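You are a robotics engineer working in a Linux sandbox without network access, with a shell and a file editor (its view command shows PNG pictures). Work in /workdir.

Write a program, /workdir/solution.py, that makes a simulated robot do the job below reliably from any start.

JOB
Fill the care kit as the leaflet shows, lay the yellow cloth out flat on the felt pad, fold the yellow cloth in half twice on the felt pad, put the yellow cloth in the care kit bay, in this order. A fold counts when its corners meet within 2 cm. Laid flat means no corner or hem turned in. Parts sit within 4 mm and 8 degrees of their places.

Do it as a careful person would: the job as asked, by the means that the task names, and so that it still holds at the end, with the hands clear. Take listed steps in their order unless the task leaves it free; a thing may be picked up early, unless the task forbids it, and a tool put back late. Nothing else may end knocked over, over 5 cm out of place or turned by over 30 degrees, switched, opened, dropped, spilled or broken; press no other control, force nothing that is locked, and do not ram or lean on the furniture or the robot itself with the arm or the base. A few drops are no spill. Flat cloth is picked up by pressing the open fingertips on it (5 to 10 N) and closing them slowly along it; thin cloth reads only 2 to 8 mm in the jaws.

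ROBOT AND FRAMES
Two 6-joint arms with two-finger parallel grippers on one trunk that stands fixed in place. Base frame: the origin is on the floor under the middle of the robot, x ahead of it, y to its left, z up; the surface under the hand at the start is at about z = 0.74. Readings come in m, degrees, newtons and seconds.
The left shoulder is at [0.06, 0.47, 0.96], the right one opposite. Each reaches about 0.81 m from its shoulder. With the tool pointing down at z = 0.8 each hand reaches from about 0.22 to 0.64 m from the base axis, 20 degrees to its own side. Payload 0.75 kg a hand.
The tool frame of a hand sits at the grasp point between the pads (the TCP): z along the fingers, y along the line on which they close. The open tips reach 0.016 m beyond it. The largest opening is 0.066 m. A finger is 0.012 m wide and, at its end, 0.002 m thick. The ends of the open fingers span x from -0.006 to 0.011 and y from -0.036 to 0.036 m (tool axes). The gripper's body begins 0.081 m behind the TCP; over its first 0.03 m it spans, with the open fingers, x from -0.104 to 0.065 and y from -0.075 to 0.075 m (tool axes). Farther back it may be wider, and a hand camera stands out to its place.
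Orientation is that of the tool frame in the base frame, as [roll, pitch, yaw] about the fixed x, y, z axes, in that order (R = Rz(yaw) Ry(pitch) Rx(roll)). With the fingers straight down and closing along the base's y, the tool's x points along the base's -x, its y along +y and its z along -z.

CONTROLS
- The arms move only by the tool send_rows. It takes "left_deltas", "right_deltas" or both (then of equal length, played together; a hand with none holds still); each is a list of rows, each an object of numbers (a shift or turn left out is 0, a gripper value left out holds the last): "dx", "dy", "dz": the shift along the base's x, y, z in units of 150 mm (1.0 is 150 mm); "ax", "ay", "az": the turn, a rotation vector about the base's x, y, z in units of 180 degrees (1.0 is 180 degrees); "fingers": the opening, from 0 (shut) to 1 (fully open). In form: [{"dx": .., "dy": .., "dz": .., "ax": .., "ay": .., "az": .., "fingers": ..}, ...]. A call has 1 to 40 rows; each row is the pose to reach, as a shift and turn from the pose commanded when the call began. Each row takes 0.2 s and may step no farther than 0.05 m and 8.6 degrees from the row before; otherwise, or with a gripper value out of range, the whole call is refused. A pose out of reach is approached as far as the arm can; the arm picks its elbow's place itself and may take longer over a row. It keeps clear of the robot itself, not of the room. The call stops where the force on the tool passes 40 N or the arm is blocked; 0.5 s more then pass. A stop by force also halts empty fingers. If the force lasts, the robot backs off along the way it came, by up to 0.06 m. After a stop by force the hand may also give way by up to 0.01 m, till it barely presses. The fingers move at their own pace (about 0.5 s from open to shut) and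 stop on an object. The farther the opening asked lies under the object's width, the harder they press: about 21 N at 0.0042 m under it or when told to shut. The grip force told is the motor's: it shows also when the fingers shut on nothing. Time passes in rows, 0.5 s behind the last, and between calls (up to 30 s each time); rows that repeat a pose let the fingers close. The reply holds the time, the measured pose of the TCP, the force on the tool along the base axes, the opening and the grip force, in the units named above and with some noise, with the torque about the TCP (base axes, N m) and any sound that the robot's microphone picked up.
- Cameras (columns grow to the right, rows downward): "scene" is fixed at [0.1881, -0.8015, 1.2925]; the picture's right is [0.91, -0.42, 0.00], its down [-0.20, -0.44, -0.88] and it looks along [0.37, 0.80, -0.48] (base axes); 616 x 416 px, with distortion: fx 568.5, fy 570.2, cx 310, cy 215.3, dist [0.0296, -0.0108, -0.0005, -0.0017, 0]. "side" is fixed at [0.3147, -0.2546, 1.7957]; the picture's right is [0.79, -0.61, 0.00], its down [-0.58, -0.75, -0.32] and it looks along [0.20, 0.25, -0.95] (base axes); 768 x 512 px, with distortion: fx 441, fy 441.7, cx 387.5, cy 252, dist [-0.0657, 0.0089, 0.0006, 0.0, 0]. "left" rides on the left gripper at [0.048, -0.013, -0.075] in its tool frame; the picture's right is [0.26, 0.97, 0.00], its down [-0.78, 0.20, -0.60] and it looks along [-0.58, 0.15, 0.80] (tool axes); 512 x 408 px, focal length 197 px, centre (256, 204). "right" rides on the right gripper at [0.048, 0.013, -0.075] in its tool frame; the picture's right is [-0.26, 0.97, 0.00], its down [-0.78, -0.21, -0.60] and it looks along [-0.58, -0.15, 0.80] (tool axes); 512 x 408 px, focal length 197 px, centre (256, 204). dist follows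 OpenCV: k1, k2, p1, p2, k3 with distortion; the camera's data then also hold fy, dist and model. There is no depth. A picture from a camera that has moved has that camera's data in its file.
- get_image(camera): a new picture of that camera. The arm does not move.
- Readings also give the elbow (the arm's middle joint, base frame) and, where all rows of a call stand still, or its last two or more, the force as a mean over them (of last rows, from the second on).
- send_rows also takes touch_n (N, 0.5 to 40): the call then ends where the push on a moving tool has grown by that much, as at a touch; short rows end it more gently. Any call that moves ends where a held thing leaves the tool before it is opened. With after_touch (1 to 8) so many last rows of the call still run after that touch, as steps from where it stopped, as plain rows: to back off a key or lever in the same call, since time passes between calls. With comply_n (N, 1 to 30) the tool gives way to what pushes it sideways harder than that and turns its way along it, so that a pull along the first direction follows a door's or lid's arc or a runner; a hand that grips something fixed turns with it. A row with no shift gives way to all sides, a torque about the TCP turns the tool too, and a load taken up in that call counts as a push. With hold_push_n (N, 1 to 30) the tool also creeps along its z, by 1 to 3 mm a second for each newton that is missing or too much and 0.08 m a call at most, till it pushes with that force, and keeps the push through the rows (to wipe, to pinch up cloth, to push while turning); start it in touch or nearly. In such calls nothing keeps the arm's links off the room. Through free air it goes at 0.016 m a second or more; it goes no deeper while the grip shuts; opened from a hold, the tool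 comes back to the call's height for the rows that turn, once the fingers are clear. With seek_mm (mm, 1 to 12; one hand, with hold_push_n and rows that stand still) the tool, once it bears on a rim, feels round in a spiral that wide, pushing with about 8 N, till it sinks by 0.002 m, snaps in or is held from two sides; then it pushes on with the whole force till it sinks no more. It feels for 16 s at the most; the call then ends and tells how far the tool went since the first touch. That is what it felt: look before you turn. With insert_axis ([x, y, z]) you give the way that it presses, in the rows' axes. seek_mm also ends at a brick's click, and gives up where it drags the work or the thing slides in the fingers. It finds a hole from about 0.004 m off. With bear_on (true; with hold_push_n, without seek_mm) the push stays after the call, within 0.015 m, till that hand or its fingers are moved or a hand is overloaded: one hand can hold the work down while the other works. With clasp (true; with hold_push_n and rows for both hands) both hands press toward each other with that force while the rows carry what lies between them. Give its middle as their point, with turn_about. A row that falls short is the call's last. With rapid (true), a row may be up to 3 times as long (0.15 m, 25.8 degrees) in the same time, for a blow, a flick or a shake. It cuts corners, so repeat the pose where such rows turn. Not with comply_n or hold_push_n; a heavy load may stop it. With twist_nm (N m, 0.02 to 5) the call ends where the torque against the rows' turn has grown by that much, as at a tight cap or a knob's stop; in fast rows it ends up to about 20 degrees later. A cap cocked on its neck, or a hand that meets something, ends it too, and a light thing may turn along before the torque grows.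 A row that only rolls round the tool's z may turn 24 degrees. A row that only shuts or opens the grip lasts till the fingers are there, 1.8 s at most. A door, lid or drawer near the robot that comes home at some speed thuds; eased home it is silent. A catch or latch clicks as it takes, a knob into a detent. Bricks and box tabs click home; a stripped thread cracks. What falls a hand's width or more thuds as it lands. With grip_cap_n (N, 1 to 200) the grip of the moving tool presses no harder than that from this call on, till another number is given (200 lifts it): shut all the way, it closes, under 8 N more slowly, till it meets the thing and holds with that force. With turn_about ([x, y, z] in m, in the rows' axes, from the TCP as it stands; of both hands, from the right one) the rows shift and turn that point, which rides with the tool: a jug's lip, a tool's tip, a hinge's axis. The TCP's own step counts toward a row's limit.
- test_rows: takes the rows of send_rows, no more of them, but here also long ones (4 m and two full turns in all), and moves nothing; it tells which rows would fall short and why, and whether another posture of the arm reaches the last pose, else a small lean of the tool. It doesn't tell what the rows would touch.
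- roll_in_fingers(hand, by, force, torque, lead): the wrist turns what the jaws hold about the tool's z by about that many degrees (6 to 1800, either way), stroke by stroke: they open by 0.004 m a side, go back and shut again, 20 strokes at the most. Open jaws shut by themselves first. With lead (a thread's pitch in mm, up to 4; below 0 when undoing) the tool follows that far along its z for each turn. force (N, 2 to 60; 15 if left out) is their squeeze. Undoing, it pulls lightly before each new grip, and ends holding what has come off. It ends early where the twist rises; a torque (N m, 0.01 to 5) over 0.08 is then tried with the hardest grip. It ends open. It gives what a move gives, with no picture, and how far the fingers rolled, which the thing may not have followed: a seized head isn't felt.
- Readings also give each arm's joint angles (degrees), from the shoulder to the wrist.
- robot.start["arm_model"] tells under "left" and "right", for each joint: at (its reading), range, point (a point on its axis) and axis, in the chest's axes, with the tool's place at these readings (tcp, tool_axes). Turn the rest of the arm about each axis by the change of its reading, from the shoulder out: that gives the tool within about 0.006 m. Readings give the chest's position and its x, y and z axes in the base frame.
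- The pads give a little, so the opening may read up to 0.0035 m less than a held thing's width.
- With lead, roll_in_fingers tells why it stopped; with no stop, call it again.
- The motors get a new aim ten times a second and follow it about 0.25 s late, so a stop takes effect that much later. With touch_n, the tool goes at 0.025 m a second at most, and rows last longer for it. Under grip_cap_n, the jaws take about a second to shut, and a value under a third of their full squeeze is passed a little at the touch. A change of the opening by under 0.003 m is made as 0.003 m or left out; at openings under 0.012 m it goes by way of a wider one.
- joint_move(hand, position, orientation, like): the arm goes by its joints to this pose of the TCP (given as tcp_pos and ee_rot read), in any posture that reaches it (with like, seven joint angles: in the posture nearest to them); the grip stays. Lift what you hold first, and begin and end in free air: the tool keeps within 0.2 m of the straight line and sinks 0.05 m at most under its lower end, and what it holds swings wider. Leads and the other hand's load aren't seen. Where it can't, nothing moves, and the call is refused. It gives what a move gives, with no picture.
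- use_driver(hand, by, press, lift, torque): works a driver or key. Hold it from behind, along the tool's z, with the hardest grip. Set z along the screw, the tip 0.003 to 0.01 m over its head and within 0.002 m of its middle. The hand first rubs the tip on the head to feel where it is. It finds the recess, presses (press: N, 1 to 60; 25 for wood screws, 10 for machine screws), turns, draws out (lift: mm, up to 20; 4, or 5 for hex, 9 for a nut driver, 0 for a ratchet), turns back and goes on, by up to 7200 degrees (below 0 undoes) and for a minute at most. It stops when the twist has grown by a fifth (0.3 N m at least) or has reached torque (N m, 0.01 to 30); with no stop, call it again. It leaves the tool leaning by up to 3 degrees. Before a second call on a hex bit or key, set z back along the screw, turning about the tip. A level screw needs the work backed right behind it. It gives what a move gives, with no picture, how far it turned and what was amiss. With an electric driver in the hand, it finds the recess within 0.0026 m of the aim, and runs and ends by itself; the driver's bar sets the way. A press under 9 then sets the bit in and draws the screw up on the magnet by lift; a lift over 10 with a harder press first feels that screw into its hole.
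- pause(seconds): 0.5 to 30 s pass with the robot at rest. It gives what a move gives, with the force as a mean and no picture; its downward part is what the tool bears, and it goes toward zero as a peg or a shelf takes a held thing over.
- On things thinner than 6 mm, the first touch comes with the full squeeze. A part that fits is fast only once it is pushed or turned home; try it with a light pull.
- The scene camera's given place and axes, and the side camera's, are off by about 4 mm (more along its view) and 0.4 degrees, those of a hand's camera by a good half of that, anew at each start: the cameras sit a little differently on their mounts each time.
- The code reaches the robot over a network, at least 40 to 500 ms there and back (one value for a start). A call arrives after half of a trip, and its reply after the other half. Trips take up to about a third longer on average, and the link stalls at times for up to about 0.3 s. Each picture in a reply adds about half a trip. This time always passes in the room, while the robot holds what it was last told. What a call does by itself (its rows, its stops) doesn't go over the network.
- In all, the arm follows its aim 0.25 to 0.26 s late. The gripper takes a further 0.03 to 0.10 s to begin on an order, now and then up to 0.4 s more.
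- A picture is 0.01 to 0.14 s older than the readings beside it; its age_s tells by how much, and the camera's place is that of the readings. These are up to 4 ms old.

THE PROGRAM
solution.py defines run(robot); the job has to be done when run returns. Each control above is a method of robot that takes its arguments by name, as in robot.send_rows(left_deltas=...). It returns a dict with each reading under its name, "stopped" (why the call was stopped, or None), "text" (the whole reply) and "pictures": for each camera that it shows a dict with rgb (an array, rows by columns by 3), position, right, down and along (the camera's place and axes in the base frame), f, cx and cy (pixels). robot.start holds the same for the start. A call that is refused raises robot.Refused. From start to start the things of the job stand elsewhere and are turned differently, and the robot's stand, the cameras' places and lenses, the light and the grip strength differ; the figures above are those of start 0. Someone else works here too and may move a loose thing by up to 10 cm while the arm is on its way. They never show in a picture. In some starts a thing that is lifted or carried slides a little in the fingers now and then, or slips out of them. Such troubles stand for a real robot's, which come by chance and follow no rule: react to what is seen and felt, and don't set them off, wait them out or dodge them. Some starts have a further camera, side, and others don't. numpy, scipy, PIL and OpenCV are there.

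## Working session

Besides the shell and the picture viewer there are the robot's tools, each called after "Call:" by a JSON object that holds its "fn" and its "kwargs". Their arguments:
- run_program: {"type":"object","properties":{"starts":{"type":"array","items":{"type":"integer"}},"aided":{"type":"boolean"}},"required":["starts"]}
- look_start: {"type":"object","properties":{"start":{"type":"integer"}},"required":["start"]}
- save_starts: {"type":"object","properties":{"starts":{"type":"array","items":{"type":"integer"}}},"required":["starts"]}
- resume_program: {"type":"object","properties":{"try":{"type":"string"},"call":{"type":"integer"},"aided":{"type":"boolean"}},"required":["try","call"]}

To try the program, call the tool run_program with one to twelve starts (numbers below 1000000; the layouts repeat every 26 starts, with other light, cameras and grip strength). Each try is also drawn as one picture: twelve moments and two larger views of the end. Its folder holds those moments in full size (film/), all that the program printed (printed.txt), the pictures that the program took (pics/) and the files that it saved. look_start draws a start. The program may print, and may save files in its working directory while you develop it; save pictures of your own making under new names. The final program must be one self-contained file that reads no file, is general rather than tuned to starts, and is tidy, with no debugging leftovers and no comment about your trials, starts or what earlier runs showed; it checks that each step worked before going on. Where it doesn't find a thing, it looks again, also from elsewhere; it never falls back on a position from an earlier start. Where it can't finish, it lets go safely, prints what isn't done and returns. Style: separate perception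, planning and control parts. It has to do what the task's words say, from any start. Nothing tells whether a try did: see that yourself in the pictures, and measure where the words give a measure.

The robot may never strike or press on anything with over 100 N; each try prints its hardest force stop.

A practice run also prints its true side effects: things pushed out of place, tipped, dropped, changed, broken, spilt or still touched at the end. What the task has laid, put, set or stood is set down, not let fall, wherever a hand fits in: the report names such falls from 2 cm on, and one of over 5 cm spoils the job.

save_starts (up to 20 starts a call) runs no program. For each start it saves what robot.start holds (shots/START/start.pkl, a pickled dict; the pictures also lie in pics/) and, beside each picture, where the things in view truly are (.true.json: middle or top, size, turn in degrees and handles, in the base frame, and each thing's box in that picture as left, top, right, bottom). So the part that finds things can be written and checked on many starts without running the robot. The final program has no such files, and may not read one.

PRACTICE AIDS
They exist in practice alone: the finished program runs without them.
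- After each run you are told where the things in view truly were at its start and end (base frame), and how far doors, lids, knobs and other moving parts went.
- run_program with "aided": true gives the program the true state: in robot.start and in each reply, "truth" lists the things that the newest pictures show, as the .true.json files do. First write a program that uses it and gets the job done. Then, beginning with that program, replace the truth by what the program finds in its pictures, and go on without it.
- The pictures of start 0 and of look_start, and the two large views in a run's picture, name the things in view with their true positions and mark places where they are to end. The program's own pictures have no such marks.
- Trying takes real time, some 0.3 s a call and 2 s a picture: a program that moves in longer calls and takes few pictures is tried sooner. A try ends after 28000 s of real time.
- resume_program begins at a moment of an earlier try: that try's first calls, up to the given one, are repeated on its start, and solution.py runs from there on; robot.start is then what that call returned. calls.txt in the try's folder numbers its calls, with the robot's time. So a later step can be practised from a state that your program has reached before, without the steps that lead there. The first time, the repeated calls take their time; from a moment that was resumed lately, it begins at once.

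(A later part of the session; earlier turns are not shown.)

```bash
cd /workdir/dev; wc -l src/*.py; cat src/g_cloth.py
```

```text
   196 src/a_geometry.py
   295 src/b_models.py
   664 src/c_perception.py
   175 src/c_sight.py
   243 src/d_planning.py
   318 src/d_zcloth.py
   175 src/e_control.py
   268 src/e_zcloth.py
   369 src/f_job.py
   283 src/g_cloth.py
    23 src/h_run.py
  3009 total


# ======================================================================================
# The job: the cloth
# ======================================================================================


class ClothWork:
    """Looks at the cloth, takes the one step that its state asks for, and looks again.

    `stage` is the last state that was seen on the pad: None, or the number of folds."""

    PATIENCE = 2400     # seconds

    def __init__(self, job):
        self.job, self.scene = job, job.scene
        self.left, self.right = self.arms = job.arms
        self.hands = Pinches(job.scene, job.travel)
        self.around, self.stage, self.unravelled, self.flattened, self.drawn = None, None, 0, 0, False
        self.stowed = False

    @property
    def pad(self):
        pose = self.scene.things["pad"].pose
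        return upright(*pose.p[:2], FELT, wrap(pose.yaw, np.pi))

    @property
    def bay(self):
        pose = self.scene.things["tray"].pose @ upright(*BAY.centre, BAY.bottom)
        return upright(*pose.p, wrap(pose.yaw, np.pi / 2))

    def on_pad(self, x=0.0, y=0.0, yaw=0.0):
        """A pose relative to where the middle of the flat cloth's near hem is to lie."""
        return self.pad @ upright(*(np.array([0.014 + x, 0.016 + CLOTH_SIDE / 2 + y]) - PAD.solids[0].half), 0, yaw)

    def off_pad(self, cloth):
        """A shift toward where all of the cloth is well on the pad, first away from the tray; none if it lies on it."""
        points, half = self.pad.local(cloth.outline)[:, :2], np.array(PAD.solids[0].half)
        if (np.abs(points) < half - 0.001).all():
            return np.zeros(3)
        ahead, aside = np.maximum(0, 0.012 - half - points.min(0)) - np.maximum(0, points.max(0) + 0.012 - half)
        return self.pad.R @ [ahead * (aside < 0.03), aside, 0]

    def view(self, arm, target, distance):
        """A view from above, square to the table, with the other hand blanked out."""
        other = self.job.other(arm)
        turn = -15 - bearing(target - arm.kin.shoulder) / DEG if arm is self.left else 0
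        view = self.job.look_at(arm, target, distance, turn, -5, alone=other not in self.hands.grips)
        view.hide_arm(other)
        return view

    def look(self, around, distance=0.5):
        """The cloth, from as many views as it takes to see all of it."""
        views, places = [], [around, self.pad.p, self.pad.p - [0.22, 0, 0], self.bay.p]
        while places and len(views) < 5:
            place = places.pop(0)
            arm = self.right if place[1] < self.bay.p[1] + 0.07 else self.left
            arm = self.job.other(arm) if arm in self.hands.grips else arm
            views.append(self.view(arm, place, distance))
            if views[-1].registered["tray"] is False and not self.hands.grips:
                self.job.find_tray()
            cloth = Cloth(views, self.scene)
            if cloth.found and (not cloth.cut.any() or self.hands.grips or len(views) == 5):
                SHOW(cloth, views)
                return cloth
            if cloth.found:
                places.insert(0, cloth.outline[cloth.cut].mean(0))
        raise Mishap("the cloth is not found")

    def finish(self):
        """Works till the cloth lies folded in the bay, or the time for it is up."""
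        deadline = self.job.clock + self.PATIENCE
        while not self.stowed and self.job.clock < deadline:
            try:
                self.step()
            except Mishap as mishap:
                LOG("MISHAP", mishap)
                self.put_down()

    def step(self):
        """Sees whether the cloth lies folded in the bay, and otherwise brings it a step nearer to that."""
        if self.around is None:
            self.around = self.pad.p
            self.scene.table_edge = table_edge(self.view(self.left, self.pad.p - [0.25, 0, 0], 0.4))
        cloth = self.look(self.around, 0.5 if self.stage is None else 0.36)
        self.around, folds = cloth.middle, cloth.folds()
        if folds is None or (folds > 0 and (self.stage is None or folds > self.stage + 1)):
            self.stage = None
            self.open_up(cloth)
        elif folds == 0 and self.stage != 0 and self.off_pad(cloth).any():
            self.slide(cloth, self.off_pad(cloth))
        elif folds == 2 and cloth.beyond(self.bay, BAY.half) < 0.012:
            self.stowed = True
        else:
            self.stage = folds
            (self.fold_once, self.fold_again, self.stow)[folds](cloth)

    def lay(self, lay, wish):
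        """Lifts the cloth, draws it taut if both hands hold it, and lays it down in the lane nearest to a wished one."""
        hands, both = self.hands, len(self.hands.grips) == 2
        span = np.clip(hands.span - 0.005, 0.12, 0.3) * both
        lane = lay.lane(self.scene, self.arms, hands.grips, span, wish)
        self.around = lane.apply([np.mean(lay.area, axis=0)[0], 0, 0])
        top = lay.stops(lane, hands.grips, span)[0]
        hands.carry([halfway(hands.now(), top), top], pace=0.035)
        if both:
            span = hands.stretch(self.left, self.right)
            lane = lay.lane(self.scene, self.arms, hands.grips, span, wish)
            hands.carry(lay.stops(lane, hands.grips, span)[:1])
        self.job.link.call("pause", seconds=0.5)
        hands.carry(lay.stops(lane, hands.grips, span)[1:])
        return lane

    def put_down(self):
        """Lets go of the cloth, after lowering it if it hangs."""
        hands = self.hands
        for arm in [arm for arm in hands.grips if not hands.holds(arm)]:
            hands.release(arm, push=0)
        with suppress(Mishap):
            for arm in [arm for arm in self.arms if hands.grips and arm not in hands.grips]:
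                self.job.park(arm)
            if any(spot.p[2] > FELT + 0.15 for spot in hands.now().values()):
                self.lay(TRIANGLE if len(hands.grips) == 2 else TRAIL, self.on_pad(-0.06))
        with suppress(Mishap):
            if any(spot.p[2] > FELT + 0.04 for spot in hands.now().values()):
                hands.carry([{arm: spot.raised(FELT + 0.03 - spot.p[2]) for arm, spot in hands.now().items()}])
        hands.release(*hands.grips, push=0)

    def slide(self, cloth, shift):
        """One stroke that draws the flat cloth along, by the edge or the corner that leads."""
        box, sides = cloth.box()
        way = unit(self.pad.R.T @ shift)
        handle = way / np.max(np.abs(way[:2]) / (sides / 2 - 0.025))
        start = box.apply(handle - way * 0.035 * np.abs(np.sin(2 * bearing(way))))
        stroke = unit(shift) * min(np.linalg.norm(shift) + 0.01, 0.15)
        LOG("  slide", start.round(3), shift.round(3), round(box.yaw / DEG))
        self.hands.slide(self.left, cloth, start, start + stroke)
        self.around = cloth.middle + stroke

    # ---- laying it out

    def open_up(self, cloth):
        """Draws a nearly flat cloth back, which unrolls what is turned under; lays it by two open corners; or unravels it."""
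        nearly_flat = cloth.area > 0.85 * CLOTH_SIDE ** 2
        if nearly_flat and self.scene.from_tray(cloth.outline).min() < -0.005:
            return self.slide(cloth, self.off_pad(cloth) * [0, 1, 0] + [0, 0.02, 0])
        pair = near_corners(cloth, self.right, self.left, self.scene)
        leeway = min(cloth.outline[:, 0].min() - max(self.scene.table_edge, 0.19) - 0.02, 0.09)
        if nearly_flat and not self.drawn and leeway > 0.04 and all(corner.flaw < 1.3 for corner in cloth.quadrangle()[::3]):
            self.drawn = True
            return self.slide(cloth, np.array([-leeway, 0, 0]))
        if pair and self.flattened < 3:
            self.flattened += 1
            self.hands.pinch(pair)
            return self.lay_flat()
        self.unravel(cloth)
        self.lay_flat()

    def unravel(self, cloth):
        """Passes from hold to hold, till the hands have two neighbouring corners."""
        self.unravelled, self.flattened = self.unravelled + 1, 0
        self.hands.pinch({self.left: first_pinch(cloth, self.left, self.scene, self.unravelled)})
        self.take_lowest()
        for _ in range(4):
            self.take_apex()
            for _ in range(3):
                is_open, is_spread = self.take_neighbour()
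                if is_open:
                    return
                if not is_spread:
                    break
        raise Mishap("no two neighbouring corners are found")

    def take_lowest(self):
        """Trails the cloth down from the left hand; the right hand takes the end that lands first."""
        for lay in (TRAIL, SHORT_TRAIL):
            self.job.park(self.right)
            lane = self.lay(lay, upright(0.28, 0, TABLE, 82 * DEG))
            for last in (False, True):
                tip = self.look(lane.apply([0.08, 0, 0]), 0.28).tip(-lane.R[:, 0])
                LOG("  tip", lane.local(tip.point).round(2), round(tip.flaw, 1), round(pinch_cost(self.right, tip, self.scene), 1))
                if pinch_cost(self.right, tip, self.scene) < 25:
                    return self.hands.pinch({self.right: tip})
                short = 0.12 - lane.local(tip.point)[0]
                if last or short < 0.02:
                    break
                self.hands.carry([{self.left: self.hands.now()[self.left].shifted(lane.R[:, 0] * short)}])
        raise Mishap("the end of the cloth is out of reach")

    def take_apex(self):
        """Lays the cloth down from any two points; the left hand takes the corner that comes to lie open."""
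        lane = self.lay(TRIANGLE, self.on_pad(-0.06))
        self.hands.release(self.left)
        corner = apex(self.look(lane.apply([0.15, 0.03, 0]), 0.36), lane, tip_of(self.right.pose), self.left, self.scene)
        self.hands.pinch({self.left: corner}, turn=135 * DEG)

    def take_neighbour(self):
        """Lays the hem down that hangs from the left hand; the right hand takes its other end.

        Tells whether that was an open corner, and whether the cloth lay spread."""
        lane = self.lay(SLANT, self.on_pad(0, -0.12, 55 * DEG))
        self.hands.release(self.right, push=0)
        spot = self.hands.now()[self.left]
        self.hands.carry([{self.left: spot.shifted(lane.R @ [0.11, 0, -0.025])}])
        cloth = self.look(spot.p - 0.1 * lane.R[:, 0] - 0.05 * UP, 0.28)
        corner = neighbour(cloth, tip_of(self.left.pose), self.right, self.scene)
        LOG("  spread", round(cloth.area / CLOTH_SIDE ** 2, 2), corner is not None)
        self.hands.pinch({self.right: corner or hem_end(cloth, lane, self.right, self.scene)})
        return corner is not None, cloth.area > 0.45 * CLOTH_SIDE ** 2

    def lay_flat(self):
        self.drawn = False
        self.lay(FLAT, self.on_pad())
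        self.hands.release(*self.arms)

    # ---- folding it

    def fold_once(self, cloth):
        """Lifts the near hem, rolls half of the cloth over, and brings the hem down on the other one."""
        spots = hem_spots(cloth, self.scene)
        middle, span = (spots[0].p + spots[1].p) / 2, np.linalg.norm(spots[0].p - spots[1].p)
        if min(scoop_options(self.right.kin, spots[0], self.hands.obstacles, 2 * DEG)[1], default=np.inf) > 20:
            goal = IN_REACH.lane(self.scene, self.arms, self.arms, span, self.on_pad(-0.05))
            return self.slide(cloth, (goal.apply([BITES[1], 0, 0]) - middle) * [1, 1, 0])
        self.hands.scoop(cloth, dict(zip((self.right, self.left), spots)), 1, sides={self.left.kin: [-90]})
        span, aside = self.hands.span, np.clip(self.on_pad().local(middle)[1], 0, 0.04)
        lane = HALF.lane(self.scene, self.arms, self.arms, span, self.on_pad(0.01, aside))
        self.around = lane.apply([0.07, 0, 0])
        for shortest in (0.262, 0.25):
            self.hands.carry(HALF.stops(lane, self.arms, span))
            if hem := self.lower_hem(lane, shortest):
                over, down = ONTO_HEM.stops(hem, self.arms, span)
                self.hands.carry([over], pace=0.015)
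                return self.hands.leave(down)
        raise Mishap("the lower corners don't lie open")

    def lower_hem(self, lane, shortest):
        """The lane at the middle of the hem that lies; None unless the left hand's camera sees both corners open."""
        ends, aim = [], self.left.pose.R
        for side, turn, lean, tilt in ((1, -85, -20, 5), (-1, -65, 34, 15)):
            self.hands.turn(self.left, lane.R @ rot_y(tilt * DEG) @ tool_rotation(turn * DEG, lean * DEG))
            view = self.scene.look(self.left)
            view.hide_arm(self.right)
            cloth = Cloth([view], self.scene)
            corner = cloth.corner_near(lane.apply([0, side * CLOTH_SIDE / 2, 0]), 0.06)
            LOG("  below", corner and ((lane.local(corner.point) * 1000).round().tolist(), round(float(corner.flaw), 1), TRUE(corner.point), TRUE(cloth.squared(corner, lane))))
            if corner and corner.flaw < 3:
                ends.append(cloth.squared(corner, lane))
        self.hands.turn(self.left, aim)
        if len(ends) < 2 or np.linalg.norm(ends[0] - ends[1]) < shortest:
            return None
        return upright(*np.mean(ends, axis=0)[:2], FELT, bearing(ends[0] - ends[1]) - np.pi / 2)

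    def fold_again(self, cloth):
        """Scoops up the right end of the strip, turns it over onto the left end, and smooths it out."""
        start, stops, end = arch(cloth, self.scene)
        self.hands.scoop(cloth, {self.left: start}, 2)
        self.around = (cloth.middle + end.p) / 2
        self.hands.carry([{self.left: stop} for stop in stops])
        self.hands.comb(self.left, end.raised(0.011))
        self.hands.smooth(self.left, end.shifted(end.R @ [-0.025, 0, 0.004]), pull=0.013)

    # ---- stowing it

    def stow(self, cloth):
        """Scoops up the last crease, and draws the folded cloth after it toward the bay and over its rim."""
        near, far = (corner.point for corner in cloth.quadrangle()[:2])
        inward = unit(np.cross(UP, far - near))
        start = nip(self.scene.ground((near + far) / 2 + inward * BITES[4]), bearing(inward))
        arm, stops = drag(start, self.bay, self.right, self.left, self.hands.obstacles)
        LOG("  stow", arm.hand, [self.bay.local(stop.p).round(3).tolist() for stop in stops])
        self.hands.scoop(cloth, {arm: start}, 4)
        self.hands.carry([{arm: stop} for stop in stops], pace=0.015)
        self.hands.release(arm, gap=BITES[4] + 0.004, push=2)
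        self.around = stops[-1].apply([CLOTH_SIDE / 4 - BITES[4], 0, 0])


def SNAP():
    pass


def SHOW(cloth, views):
    pass
```

```bash
cd /workdir/dev; cat src/e_zcloth.py; cat src/d_zcloth.py
```

```text
# ======================================================================================
# Control: hands that pinch the cloth, carry it and slide it
# ======================================================================================


class Pinches:
    """The hands that hold the cloth, each with its rotation relative to the cloth at its pinch."""

    HOVER = 0.07

    def __init__(self, scene, travel):
        self.scene, self.travel, self.grips = scene, travel, {}

    @property
    def obstacles(self):
        return self.scene.others("pad")

    def standing(self):
        return {arm: (arm.posture[None], np.zeros(1)) for arm in self.grips}

    def choose(self, strokes, options, *arguments):
        """For each arm a posture, and the poses of its tool along a stroke, clear of a hand that holds the cloth already."""
        ends = {arm: farthest(arm.kin, stroke) for arm, stroke in strokes.items()}
        things = self.obstacles + [Limb(arm, lower=self.HOVER - 0.02) for arm in self.grips if arm not in strokes]
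        cost, postures = side_by_side(self.standing() | {arm: options(arm.kin, end, things, *arguments) for arm, end in ends.items()})
        if not np.isfinite(cost):
            raise Mishap("the cloth is out of reach")
        LOG("  choose", round(cost, 1), [(postures[arm] / DEG).round().tolist() for arm in strokes])
        return {arm: (postures[arm], *[arm.kin.forward(postures[arm]).shifted(spot.p - ends[arm].p) for spot in stroke])
                for arm, stroke in strokes.items()}

    def hover(self, arm, tool, posture, gap):
        """Goes over a pose of the tool, and tells what is seen from there."""
        over = arm.kin.inverse(tool.raised(self.HOVER), posture, reach=0.604, margin=DEG)
        if over is None:
            raise Mishap("the cloth is out of reach")
        arm.grip(gap)
        self.travel(arm, over)
        return Cloth([self.scene.look(arm)], self.scene)

    @staticmethod
    def press(arm, tool, push):
        arm.glide(tool.raised(0.02), tool.raised(0.005), pace=0.02)
        arm.settle(tool.raised(0.005), TIPS, 0.0012, 1)
        arm.glide(tool, pace=0.01, push=-UP * push)

    @staticmethod
    def sweep(arm, start, end, gap, push):
        """Works the fingers slowly to an opening, pressed down, while the tool goes from one pose to another."""
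        first, last = (arm.kin.inverse(pose, arm.posture, reach=0.6045, margin=DEG) for pose in (start, end))
        if first is None or last is None:
            raise Mishap("the cloth is out of reach")
        gaps = np.r_[np.linspace(arm.gap, gap, int(abs(gap - arm.gap) / 0.005) + 2)[1:], gap]
        postures = first + (last - first) * ((gaps - arm.gap) / (gap - arm.gap))[:, None]
        force = (unit(end.p - start.p) * [1, 1, 0] * min(0.8 * push, 4) - UP * push)
        try:
            perform({arm: [arm.lead(posture, np.sign(last - first), force) for posture in postures]}, list(gaps))
        except Interrupted:
            arm.grip(gap)

    def pinch(self, corners, turn=0.0):
        """Pinches corners, a finger on each side of the line that halves them."""
        strokes = {arm: pinch_stroke(corner, self.scene) for arm, corner in corners.items()}
        for arm, (posture, wide, shut) in self.choose(strokes, pinch_options, turn).items():
            corner, shift = corners[arm], np.zeros(3)
            for gap, push in ((PINCH_GAP, 5), (PINCH_GAP + 0.006, 8), (PINCH_GAP + 0.012, 8)):
                seen = self.hover(arm, wide.shifted(shift), posture, gap)
                closer = seen.corner_near(corner.point + shift, 0.022) if corner.angle < np.pi else None
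                if closer and closer.flaw < max(1, corner.flaw):
                    shift = (closer.point - corner.point) * [1, 1, 0]
                elif not seen.covers(tip_of(shut) + shift, 0.006):
                    raise Mishap("the corner is no longer where it was")
                self.press(arm, wide.shifted(shift), push)
                self.sweep(arm, wide.shifted(shift), shut.shifted(shift), 0, push)
                LOG("  pinch", arm.hand, closer and round(closer.flaw, 1), TRUE(corner.point + shift), ((tip_of(arm.pose) - tip_of(shut) - shift) * 1000).round().tolist(), "gap", arm.gap)
                if self.holds(arm):
                    break
                arm.glide(arm.pose.raised(0.03))
            self.grips[arm] = strokes[arm][1].R.T @ shut.R
            self.check(arm)
        self.carry([self.now(0.025)])

    def scoop(self, cloth, spots, layers, sides=None):
        """The inner finger holds the cloth down at a spot, and the outer one sweeps the edge up against it."""
        bite = BITES[layers]
        strokes = {arm: (spot.shifted(-spot.R[:, 0] * bite / 2), spot) for arm, spot in spots.items()}
        for arm, (posture, _, tool) in self.choose(strokes, scoop_options, 2 * DEG * layers, sides).items():
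            for deeper, aside in ((0, 0), (0.003, 0.006), (-0.003, -0.006), (0.002, 0), (0, 0.01)):
                spot, gap = spots[arm].shifted(spots[arm].R[:, 1] * aside), bite + deeper + 0.009
                seen = self.hover(arm, scoop_pose(spot, tool.R, gap, 2 * DEG * layers), posture, gap)
                shift = bite + deeper - seen.depth(spot)
                if not seen.agrees(cloth, spot.p) or abs(shift) > 0.02:
                    raise Mishap("the cloth is no longer where it was")
                spot = spot.shifted(spot.R[:, 0] * shift)
                if self.sweep_up(arm, spot, tool.R, layers):
                    break
                self.lay_back(arm, spot)
            else:
                raise Mishap("the edge of the cloth can't be taken up")
            self.grips[arm] = spot.R.T @ tool.R

    def sweep_up(self, arm, spot, R, layers):
        """One try at scooping, and a lift. Tells whether the jaws hold the cloth, with no layer left behind."""
        gap, push = arm.gap, 5 if layers == 1 else 10
        tilts = np.full(2, LAYER * layers / gap)
        if layers > 1:
            tilts = self.feel_tilt(arm, spot, R, tilts[0], push) + np.array([-0.5, 2.4]) * DEG * layers
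        wide, shut = scoop_pose(spot, R, gap, tilts[0]), scoop_pose(spot, R, 0, tilts[1])
        arm.glide(wide, push=-UP * push) if layers > 1 else self.press(arm, wide, push)
        self.sweep(arm, wide, shut, 0, push)
        LOG("  scoop", arm.hand, (tilts / DEG).round(1), ((tip_of(arm.pose) - spot.p) * 1000).round(1), "gap", arm.gap)
        arm.glide(arm.pose.raised(0.02), pace=0.01)
        if layers == 1 or not self.holds(arm):
            LOG("  lifted", arm.gap)
            return arm.gap > 0.0013
        arm.glide(shut.shifted(spot.R @ [0.04, 0, 0.042]), pace=0.012)
        seen = Cloth([self.scene.look(arm)], self.scene)
        beside = 0.022 * np.sign(arm.pose.R[:, 0] @ spot.R[:, 1])
        LOG("  lifted", arm.gap, [int(seen.covers(spot.apply([x, beside, 0]), 0.003)) for x in np.arange(-0.035, 0.021, 0.005)]); SNAP()
        return arm.gap > 0.0013 and not seen.covers(spot.apply([0.017 - BITES[layers], beside, 0]), 0.003)

    def feel_tilt(self, arm, spot, R, guess, push):
        """The tilt at which both fingertips bear, from the hand's heights as it rests on the one and on the other."""
        poses = [scoop_pose(spot, R, arm.gap, guess + offset * DEG) for offset in (-4, 5)]
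        self.press(arm, poses[0], push)
        first = arm.pose
        arm.glide(poses[1], push=-UP * push)
        tilts = [np.arcsin(pose.R[2, 1]) * np.sign(R[:, 1] @ spot.R[:, 0]) for pose in (first, arm.pose)]
        felt = np.mean(tilts) + (tip_of(first) - tip_of(arm.pose))[2] / arm.gap
        LOG("  felt", round(felt / DEG, 1), round(guess / DEG, 1))
        return felt if abs(felt - guess) < 3 * DEG else guess

    @staticmethod
    def lay_back(arm, spot):
        """Brings what the jaws may hold back to a spot, and lets it go."""
        tool = Pose(arm.pose.R, spot.apply([-0.006, 0, 0.007]) - arm.pose.R @ TIPS)
        arm.glide(tool, pace=0.012)
        arm.grip(0.025)
        arm.glide(tool.shifted(spot.R @ [-0.008, 0, 0.035]))

    def slide(self, arm, cloth, start, end, push=3):
        """Draws the cloth along under the open fingertips."""
        stroke = [nip(self.scene.ground(point), bearing(end - start)) for point in (start, end)]
        posture, first, last = self.choose({arm: stroke}, pinch_options)[arm]
        if not self.hover(arm, first, posture, OPENING).agrees(cloth, start):
            raise Mishap("the cloth is no longer where it was")
        self.press(arm, first, push)
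        arm.glide(last, pace=0.012, push=-UP * push)
        arm.glide(arm.pose.raised(0.01), arm.pose.raised(0.06))

    def now(self, rise=0.0):
        """The stop at which the hands are, or one above it."""
        return {arm: Pose(arm.pose.R @ grip.T, tip_of(arm.pose) + UP * rise) for arm, grip in self.grips.items()}

    @property
    def span(self):
        return np.linalg.norm(np.ptp([spot.p for spot in self.now().values()], axis=0))

    def stretch(self, arm, other):
        """Draws one hand away from the other till the cloth holds it back. Tells how far apart they may be."""
        with suppress(Interrupted):
            while self.span < 0.31:
                before, away = self.span, unit(tip_of(arm.pose) - tip_of(other.pose))
                arm.glide(arm.pose.shifted(away * 0.022), pace=0.011)
                self.check(arm, other)
                if self.span < before + 0.014:
                    break
        return self.span - 0.008

    def turn(self, arm, R):
        """Turns a hand about its fingertips, as near to a rotation as it can."""
        self.move([{arm: Pose(R @ self.grips[arm].T, tip_of(arm.pose))}], ease=0.15)

    @staticmethod
    def holds(arm):
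        return 0.0009 < arm.gap < 0.018

    def check(self, *arms):
        if not all(map(self.holds, arms)):
            raise Mishap("the cloth is not in the fingers")

    def move(self, stops, pace=0.025, ease=1.0):
        """Passes through stops, each a spot by arm. `ease` is how freely the hands may turn from what the spots ask for."""
        course = [{arm: arm.posture for arm in stops[0]}]
        for stop in stops:
            cost, postures = side_by_side(self.standing() | {
                arm: carry_options(arm.kin, spot, self.grips[arm], self.obstacles, course[-1][arm], ease) for arm, spot in stop.items()})
            if not np.isfinite(cost):
                LOG("  no way", {arm.hand: spot.p.round(3) for arm, spot in stop.items()})
                raise Mishap("the cloth can't be carried there")
            course.append(postures)
        lines = [tip_line({arm: (a[arm], b[arm]) for arm in stops[0]}, pace) for a, b in zip(course, course[1:])]
        perform({arm: arm.script([posture for line in lines for posture in line[arm]]) for arm in stops[0]})

    def carry(self, stops, pace=0.025):
        self.move(stops, pace)
        self.check(*self.grips)

    def leave(self, stop):
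        """Sets scooped edges down at a stop, and draws the opened fingers out from under them."""
        self.carry([stop], pace=0.012)
        for arm, spot in stop.items():
            arm.settle(Pose(arm.pose.R, spot.p - arm.pose.R @ TIPS), TIPS, 0.0015, 2)
        LOG("  leave", [((tip_of(arm.pose) - spot.p) * 1000).round().tolist() for arm, spot in stop.items()]); SNAP()
        for arm in stop:
            arm.grip(arm.gap + 0.014)
        backs = [{arm: spot.shifted(UP * rise - arm.pose.R[:, 2] * back) for arm, spot in self.now().items()} for back, rise in ((0.03, 0), (0.03, 0.05))]
        try:
            self.move(backs, pace=0.012, ease=0.3)
        finally:
            self.grips.clear()

    def comb(self, arm, spot, gap=0.04):
        """Sets an end that is turned over down at a spot, opens the jaws ahead of it, and tips its standing edge forward."""
        def tool(opening, tilt, ahead=0.0, rise=0.0):
            return scoop_pose(spot.shifted(spot.R @ [opening + ahead, 0, rise]), R, opening, tilt * DEG)

        side = -90 * np.sign(arm.pose.R[:, 1] @ spot.R[:, 0])
        R = self.choose({arm: (spot, spot.shifted(0.075 * spot.R[:, 0]))}, scoop_options, 0, {arm.kin: [side]})[arm][1].R
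        arm.glide(tool(arm.gap, -20), pace=0.012)
        arm.settle(tool(arm.gap, -20), TIPS, 0.0015, 2)
        self.check(arm)
        gaps = np.linspace(arm.gap, gap, 6)[1:]
        postures = [arm.posture_for(tool(opening, tilt), arm.posture) for opening, tilt in zip(gaps, (-10, -3, 2, 4, 4))]
        perform({arm: arm.script(postures)}, [*gaps, gap, gap])
        del self.grips[arm]
        arm.glide(tool(gap, 4, 0.008, 0.008), tool(gap, 4, 0.025, 0.011), tool(gap, 4, 0.045, 0.008), pace=0.008)
        arm.glide(arm.pose.raised(0.04))
        PIC(arm)

    def smooth(self, arm, spot, pull=0.0, push=3):
        """One finger holds the top layer down at a spot while the other strokes it out along the spot's x; then they pull it on."""
        posture, tool, _ = self.choose({arm: (spot, spot.shifted(0.06 * spot.R[:, 0]))}, scoop_options, 0)[arm]
        shut, wide = (scoop_pose(spot.shifted(spot.R[:, 0] * gap), tool.R, gap, tilt * DEG) for gap, tilt in ((0.006, 8), (0.062, 2)))
        self.hover(arm, shut, posture, 0.006)
        self.press(arm, shut, push)
        self.sweep(arm, shut, wide, 0.062, push)
        PIC(arm)
        arm.glide(wide.shifted(spot.R[:, 0] * pull), pace=0.006, push=-UP * push)
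        arm.glide(arm.pose.raised(0.01), arm.pose.raised(0.05))
        PIC(arm)

    def release(self, *arms, gap=PINCH_GAP + 0.004, push=3):
        """Presses the pinches down and draws them out smooth as the fingers open; then lifts the hands."""
        for arm in arms:
            spot = self.now()[arm]
            down = arm.pose.shifted(self.scene.ground(spot.p) - spot.p)
            with suppress(Mishap):
                if push:
                    arm.glide(down, pace=0.01, push=-UP * push)
                    self.sweep(arm, down, down.shifted(-heading_vector(spot.yaw) * gap / 2), gap, push)
            if arm.gap < gap / 2:
                arm.grip(gap)
        with suppress(Mishap):
            if arms:
                self.move([{arm: self.now(rise)[arm] for arm in arms} for rise in (0.012, 0.08)])
        for arm in arms:
            del self.grips[arm]


def PIC(arm):
    pass


def TRUE(point):
    pass


# ======================================================================================
# Planning: postures for hands that work on the cloth, and lanes to lay it down in
# ======================================================================================

INSET = 0.036       # how far along its two hems a corner is held
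PINCH_GAP = 0.042
BITES = {1: 0.021, 2: 0.038, 4: 0.038}      # how far inside their edge so many layers are scooped up
LAYER = 0.0008      # the thickness of a layer under a fingertip


def nip(tip, inward, dip=0.0):
    """The pose of a pinched spot of the cloth. Its x points into the cloth, and dips by an angle."""
    return Pose(rot_z(inward) @ rot_y(dip), np.array(tip, float))
< truncated lines 284-332 >
...e > 0.005]


def pinch_options(kin, spot, things, turn=0.0):
    """Postures to pinch or press a spot in: the jaws close level and about across its x."""
    skew, lean, back = np.array(list(itertools.product(range(-45, 46, 5), range(-40, 56, 2), (0, 180)))).T
    R = tool_rotation(spot.yaw + (skew + back) * DEG, lean * DEG)
    return tip_options(kin, spot.p, R, (skew / 14) ** 2 + (lean / 25) ** 2 + back / 120, things, turn=turn)


def scoop_options(kin, spot, things, tilt, sides=None):
    """Postures to scoop up an edge in: the jaws close about along the spot's x, the inner finger raised by a tilt.

    `sides` may tell, by the arms' kinematics, which way round a hand is to be."""
    side, skew, lean = np.array(list(itertools.product((sides or {}).get(kin, (-90, 90)), range(-25, 26, 5), range(-40, 56, 2)))).T
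    closing = rot_z(spot.yaw + skew * DEG)
    R = closing @ rot_y(-tilt) @ tool_rotation(side * DEG, lean * DEG)
    return tip_options(kin, spot.p, R, (skew / 7) ** 2 + (lean / 25) ** 2, things)


def scoop_pose(spot, R, gap, tilt):
    """The tool with its outer fingertip on the ground and the inner one over a spot, turned from a rotation to a tilt."""
    closing = R[:, 1] * np.sign(R[:, 1] @ spot.R[:, 0])
    turn = rot_exp(unit(np.cross(closing, UP)) * (tilt - np.arcsin(closing[2])))
    return Pose(turn @ R, spot.p + turn @ closing * [-1, -1, 1] * gap / 2 - turn @ R @ TIPS)


def carry_options(kin, spot, grip, things, near, ease):
    """Postures to hold a spot in. The lower it is, the closer the hand keeps to the rotation that it asks for."""
    turn, out, aside = np.array(list(itertools.product(range(-60, 61, 12), range(-36, 100, 4), range(-40, 41, 10)))).T * DEG
    outward = unit((spot.p - kin.shoulder) * [1, 1, 0])
    R = rot_exp(out[:, None] * np.cross(outward, UP) + aside[:, None] * outward) @ rot_z(turn) @ spot.R @ grip
    slack = np.interp(spot.p[2] - FELT, [0.02, 0.12], [12 * DEG, 30 * DEG]) * ease
    return tip_options(kin, spot.p, R, (turn ** 2 + out ** 2 + aside ** 2) / slack ** 2, things, near)


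def gripper_balls(kin, postures):
    _, _, R, tcp = kin.chain(postures)
    return BALLS[:, :3] @ R.swapaxes(-1, -2) + tcp[:, None]


def side_by_side(options):
    """From each arm's postures and costs, the cheapest choice that keeps the grippers apart: (cost, postures)."""
    if not all(len(costs) for _, costs in options.values()):
        return np.inf, None
    if len(options) == 1:
        (arm, (postures, costs)), = options.items()
        return costs.min(), {arm: postures[np.argmin(costs)]}
    one, other = (gripper_balls(arm.kin, postures) for arm, (postures, _) in options.items())
    apart = np.min([cdist(one[:, i], other[:, j]) - BALLS[i, 3] - BALLS[j, 3]
                    for i, j in itertools.product(range(len(BALLS)), repeat=2)], axis=0)
    costs = np.add.outer(*[costs for _, costs in options.values()]) + (np.maximum(0, 0.03 - apart) / 0.008) ** 2
    costs[apart < 0.008] = np.inf
    choice = np.unravel_index(np.argmin(costs), costs.shape)
    return costs[choice], {arm: postures[i] for (arm, (postures, _)), i in zip(options.items(), choice)}


def tip_line(ways, pace):
    """For arms that move in step from one posture to another: the postures that keep the tips on straight lines."""
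    ends = {arm: [arm.kin.forward(posture) @ Pose(np.eye(3), TIPS) for posture in way] for arm, way in ways.items()}
    steps = {arm: start.step_to(end) for arm, (start, end) in ends.items()}
    count = int(max(max(np.linalg.norm(step[3:]) / pace, np.linalg.norm(step[:3]) / (6 * DEG)) for step in steps.values())) + 1
    lines = {}
    for arm, step in steps.items():
        poses = [ends[arm][0].nudged(step * share) for share in np.arange(1, count + 1) / count]
        lines[arm] = [arm.kin.postures(pose.R, pose.apply(-TIPS))[0][0] for pose in poses]
    return lines


def halfway(start, end):
    """A stop between two stops: well over the table, and with two hands as far apart as they are."""
    tips = np.array([[stop[arm].p for arm in end] for stop in (start, end)])
    across = tips[:, -1] - tips[:, 0]
    half = unit(across.sum(0)) * np.linalg.norm(across, axis=1).min() / 2
    middle = np.maximum(tips.mean((0, 1)), [0, -np.inf, FELT + (0.22 if len(end) == 2 else 0.36)])
    return {arm: Pose(start[arm].nudged(start[arm].step_to(end[arm]) / 2).R, middle + side * half) for arm, side in zip(end, (-1, 1))}


def overreach(kin, tips, spare=0.0):
    """How far fingertips lie outside of what an arm reaches with ease, and with some to spare."""
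    way = tips - kin.shoulder
    distance = np.linalg.norm(way[..., :2], axis=-1)
    limit = np.interp(tips[..., 2] - FELT, [0, 0.05, 0.11, 0.2], [0.70, 0.745, 0.775, 0.79])
    inward = (kin.side * np.arctan2(way[..., 1], way[..., 0]) - 69 * DEG) * distance
    return np.maximum(0, np.max([distance - limit, 0.18 - distance, inward], axis=0) + spare)


@dataclass
class Lay:
    """A way to lay the cloth down, in the frame of a lane.

    The hands pass in step through `path`, as x and height, to either side of the lane's x. The cloth will run from
    the right and the left one in the directions `splay`; while it hangs, they aim in the directions `aloft`. The
    corners `area` are to lie on the bare top, and `corners` tells which hand is to pinch the cloth next, and where,
    give or take `spare`. In these points, y counts in half widths."""

    path: list
    splay: tuple
    aloft: tuple
    area: list
    corners: dict
    spare: float = 0.02
    turns: range = range(-20, 21, 5)
    dip: float = 0

    def stops(self, lane, arms, span):
        def spot(x, height, side):
            inward = np.interp(height, [0.035, 0.2], [self.splay[side], self.aloft[side]])
            return lane @ nip([x, (side - 0.5) * span, height], inward * DEG, self.dip * DEG)

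        return [{arm: spot(x, height, int(arm.hand == "left")) for arm in arms} for x, height in self.path]

    def lane(self, scene, arms, holding, span, wish):
        """The lane nearest to a wished one in which the arms reach and the cloth has room."""
        offsets = np.arange(-0.26, 0.13, 0.01)
        ways = np.array(list(itertools.product(offsets, offsets, np.array(self.turns) * DEG)))
        R, p = rot_z(ways[:, 2]) @ wish.R, wish.p + ways * [1, 1, 0]

        def placed(points):
            return np.array(points, float) @ R.swapaxes(-1, -2) + p[:, None]

        def flat(points):
            return np.c_[points, np.zeros(len(points))] * [1, span / 2 + INSET, 0]

        costs, tall = ((ways / [0.06, 0.06, 8 * DEG]) ** 2).sum(1), scene.others("pad", "tray")
        for arm in holding:
            tips = placed([stop[arm].p for stop in self.stops(upright(0, 0, 0), holding, span)])
            costs += (overreach(arm.kin, tips).max(1) / 0.002) ** 2
            costs += sum((np.maximum(0, 0.045 - thing.distance(tips[:, -2:]).min(1)) / 0.003) ** 2 for thing in tall)
        for arm in [arm for arm in arms if arm.hand in self.corners]:
            corner = placed(flat([self.corners[arm.hand]]))[:, 0]
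            costs += (overreach(arm.kin, corner, self.spare) / 0.005) ** 2 + (np.maximum(0, 0.04 - scene.from_pad_edge(corner)) / 0.012) ** 2
        area = flat(self.area)
        area = np.linspace(area, np.roll(area, 1, 0), 6, endpoint=False).reshape(-1, 3)
        area = np.vstack([area, (area + area.mean(0)) / 2])
        area, mirrored = placed(area), placed(area * [1, -1, 1])
        costs += 150 * np.clip((0.025 - scene.from_tray(area)) / 0.04, 0, 1).mean(1)
        for points, give in ((area, 0.003), (mirrored, 0.01)):
            costs += sum((np.maximum(0, 0.025 - thing.distance(points + UP * 0.03).min(1)) / give) ** 2 for thing in tall)
        costs += (np.maximum(0, scene.table_edge + 0.015 - area[..., 0].min(1)) / 0.008) ** 2
        best = np.argmin(costs)
        LOG("lane", p[best].round(3), round(bearing(R[best][:, 0]) / DEG), round(costs[best], 1))
        return Pose(R[best], scene.ground(p[best]))


def _across(near, far):
    return [(near, -1), (far, -1), (far, 1), (near, 1)]


_NEAR_CORNERS = {"right": (INSET, -0.75), "left": (INSET, 0.75)}
# From any one point: the corner farthest from it lands first, and is drawn out straight.
TRAIL = Lay([(-0.07, 0.45), (-0.04, 0.39), (0.16, 0.2), (0.30, 0.13)], (-170, -150), (-170, -150),
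            [(0.01, -1), (0.15, -1.5), (0.15, 1.5), (0.01, 1)], {"right": (0.15, 0)}, 0.03)
# The same where it hangs short.
SHORT_TRAIL = replace(TRAIL, path=[(0, 0.31), (0.03, 0.23), (0.16, 0.12), (0.26, 0.08)])
# From any two points far apart: a corner comes to point away from the robot.
TRIANGLE = Lay([(0.27, 0.27), (0.27, 0.22), (0.20, 0.18), (0.04, 0.035), (0, 0.012)], (60, -60), (60, -60),
               [(0, -1), (0.22, 0), (0, 1)], {"left": (0.15, 0)})
# With a corner in the left hand: its neighbour lands open where the right hand reaches it.
SLANT = Lay([(-0.075, 0.29), (-0.075, 0.25), (-0.01, 0.215), (0.13, 0.09), (0.13, 0.05)], (15, -135), (15, -135),
            [(-0.01, 1), (-0.01, 0.4), (0.1, 0.4), (0.25, 1)], {"right": (INSET, 0.8)}, 0.045, range(0, 16, 5))
# From two neighbouring corners: all of it lands flat.
FLAT = Lay([(0.335, 0.29), (0.335, 0.25), (0.265, 0.215), (0.08, 0.035), (INSET, 0.007)], (45, -45), (45, -80),
           _across(0, 0.31), _NEAR_CORNERS)
# Where it may lie flat for both hands to reach its near hem.
IN_REACH = Lay([(BITES[1] + 0.01, 0)], (0, 0), (0, 0), _across(0, CLOTH_SIDE), {}, turns=range(1))
# Its far hem stays down all the while, so that it can't curl: it is drawn back, and rolls over as the hands go forward.
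HALF = Lay([(-0.06, 0.11), (-0.11, 0.225), (0, 0.235), (0.10, 0.23), (0.14, 0.12), (0.12, 0.09)], (0, 0), (0, 0), _across(0, 0.15), {})
ONTO_HEM = Lay([(0.024, 0.03), (0.012, 0.007)], (0, 0), (0, 0), _across(0, 0.15), {}, dip=-35)


def near_corners(cloth, right_arm, left_arm, scene):
    """Two open corners, one for each arm, that lie a side apart with the cloth spread beyond them; or None."""
    for right, left in itertools.permutations([corner for corner in cloth.corners if corner.flaw < 1.3], 2):
        across = left.point - right.point
        onward = unit(np.cross(across, UP))
        if (0.88 < np.linalg.norm(across) / CLOTH_SIDE < 1.03 and across[1] > 0.15 and cloth.area > 0.7 * CLOTH_SIDE ** 2
                and ((cloth.outline - right.point) @ onward).min() > -0.035
                and pinch_cost(right_arm, right, scene) + pinch_cost(left_arm, left, scene) < 25):
            return {right_arm: right, left_arm: left}
    return None


def apex(cloth, lane, held, arm, scene):
    """The most promising corner that points along a lane, far from a held point."""
    def cost(corner):
        distance = np.linalg.norm(corner.point - held)
        return max(corner.flaw, 0.8) - min(corner.lengths.min(), 0.08) / 0.06 + max(0, abs(distance - 0.22) - 0.04) / 0.04

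    options = [corner for corner in cloth.corners if corner.flaw < 2.6 and np.linalg.norm(corner.point - held) > 0.15
               and lane.local(corner.point)[0] > 0.1 and corner.inward @ lane.R[:, 0] < -0.3 and pinch_cost(arm, corner, scene) < 25]
    return min(options, key=cost, default=cloth.tip(lane.R[:, 0]))


def neighbour(cloth, held, arm, scene):
    """The open corner from which a whole hem runs to a held one, with the cloth on its right; or None."""
    options = [corner for corner in cloth.corners if corner.flaw < 1.5 and 0.21 < np.linalg.norm(corner.point - held) < 0.265
               and abs(wrap(bearing(held - corner.point) - bearing(corner.inward) - 41 * DEG)) < 15 * DEG
               and corner.lengths[1] > 0.09 and pinch_cost(arm, corner, scene) < 25]
    return min(options, key=lambda corner: corner.flaw, default=None)


def hem_end(cloth, lane, arm, scene):
    """The tip in reach that is nearest to the end of a hem laid down along the left of a lane."""
    tips = [cloth.tip(heading_vector(lane.yaw + turn * DEG)) for turn in (135, 180, 210, 240)]
    return next((tip for tip in tips if pinch_cost(arm, tip, scene) < 25), tips[0])


def first_pinch(cloth, arm, scene, attempt):
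    """Where to take up a heap: at best a hem near a corner that lies open, else any corner or edge. Later attempts vary."""
    options = [(3 + min(corner.flaw, 3), corner) for corner in cloth.corners]
    options += [(7, cloth.tip(heading_vector(turn * DEG))) for turn in range(0, 360, 45)]
    for corner in cloth.corners:
        for edge, other, length in zip(corner.edges, corner.edges[::-1], corner.lengths):
            along = min(length - 0.027, 0.06)
            if corner.flaw < 1.2 and along > 0.03:
                hem = Corner.straight(corner.point + edge * along, unit(other - edge * (other @ edge)))
                options.append((corner.flaw + (0.06 - along) / 0.03, hem))
    costs = [cost + RANDOM.uniform(0, attempt - 1) + pinch_cost(arm, corner, scene) / 8 for cost, corner in options]
    return options[np.argmin(costs)][1]


def hem_spots(cloth, scene, inset=0.042):
    """Where the right and the left hand scoop up the near hem."""
    right, _, _, left = cloth.rectangle()
    along = unit((left - right) * [1, 1, 0])
    inward = np.cross(along, UP)
    spots = [nip(scene.ground(point + inward * BITES[1]), bearing(inward)) for point in (right + along * inset, left - along * inset)]
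    return [spot.shifted(inward * (BITES[1] - cloth.depth(spot))) for spot in spots]


def arch(strip, scene, inset=0.026):
    """Where to scoop up the right end of a strip, the stops that turn it over onto the left end, and where that spot lands."""
    near, far, far_goal, near_goal = strip.rectangle()
    way = unit((near_goal - near) * [1, 1, 0])
    start = nip(scene.ground(near + unit(far - near) * inset + way * BITES[2]), bearing(way))
    end = nip(scene.ground(near_goal + unit(far_goal - near_goal) * inset - way * BITES[2]), bearing(way))
    path = [(0.35, 0.05, 40), (0.6, 0.05, 50), (0.9, 0.045, 50), (1, 0.035, 45)]
    return start, [nip(start.p + (end.p - start.p) * done + UP * height, start.yaw, dip * DEG) for done, height, dip in path], end


def drag(start, bay, right_arm, left_arm, things):
    """The arm that draws the folded cloth on from a spot by its crease, and its stops.

    Where neither arm reaches both ends, the left one brings it to the side of the tray."""
    def spots(path):
        path = [nip(start.apply([0, 0, 0.03]), start.yaw)] + [bay @ nip([0, y, z], 90 * DEG) for y, z in path if y < bay.local(start.p)[1] - 0.01]
        return path + [path[-1].raised(-0.012)]

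    into_bay = spots([(0.14, 0.035), (0.10, 0.045), (0.02, 0.04), (-0.028, 0.025)])
    if not overreach(left_arm.kin, into_bay[-1].p):
        return left_arm, into_bay
    if min(scoop_options(right_arm.kin, start, things, 8 * DEG)[1], default=np.inf) < 15:
        return right_arm, into_bay
    return left_arm, spots([(TRAY.solids[0].half[1] + 0.055 + BITES[4], 0.018)])
```

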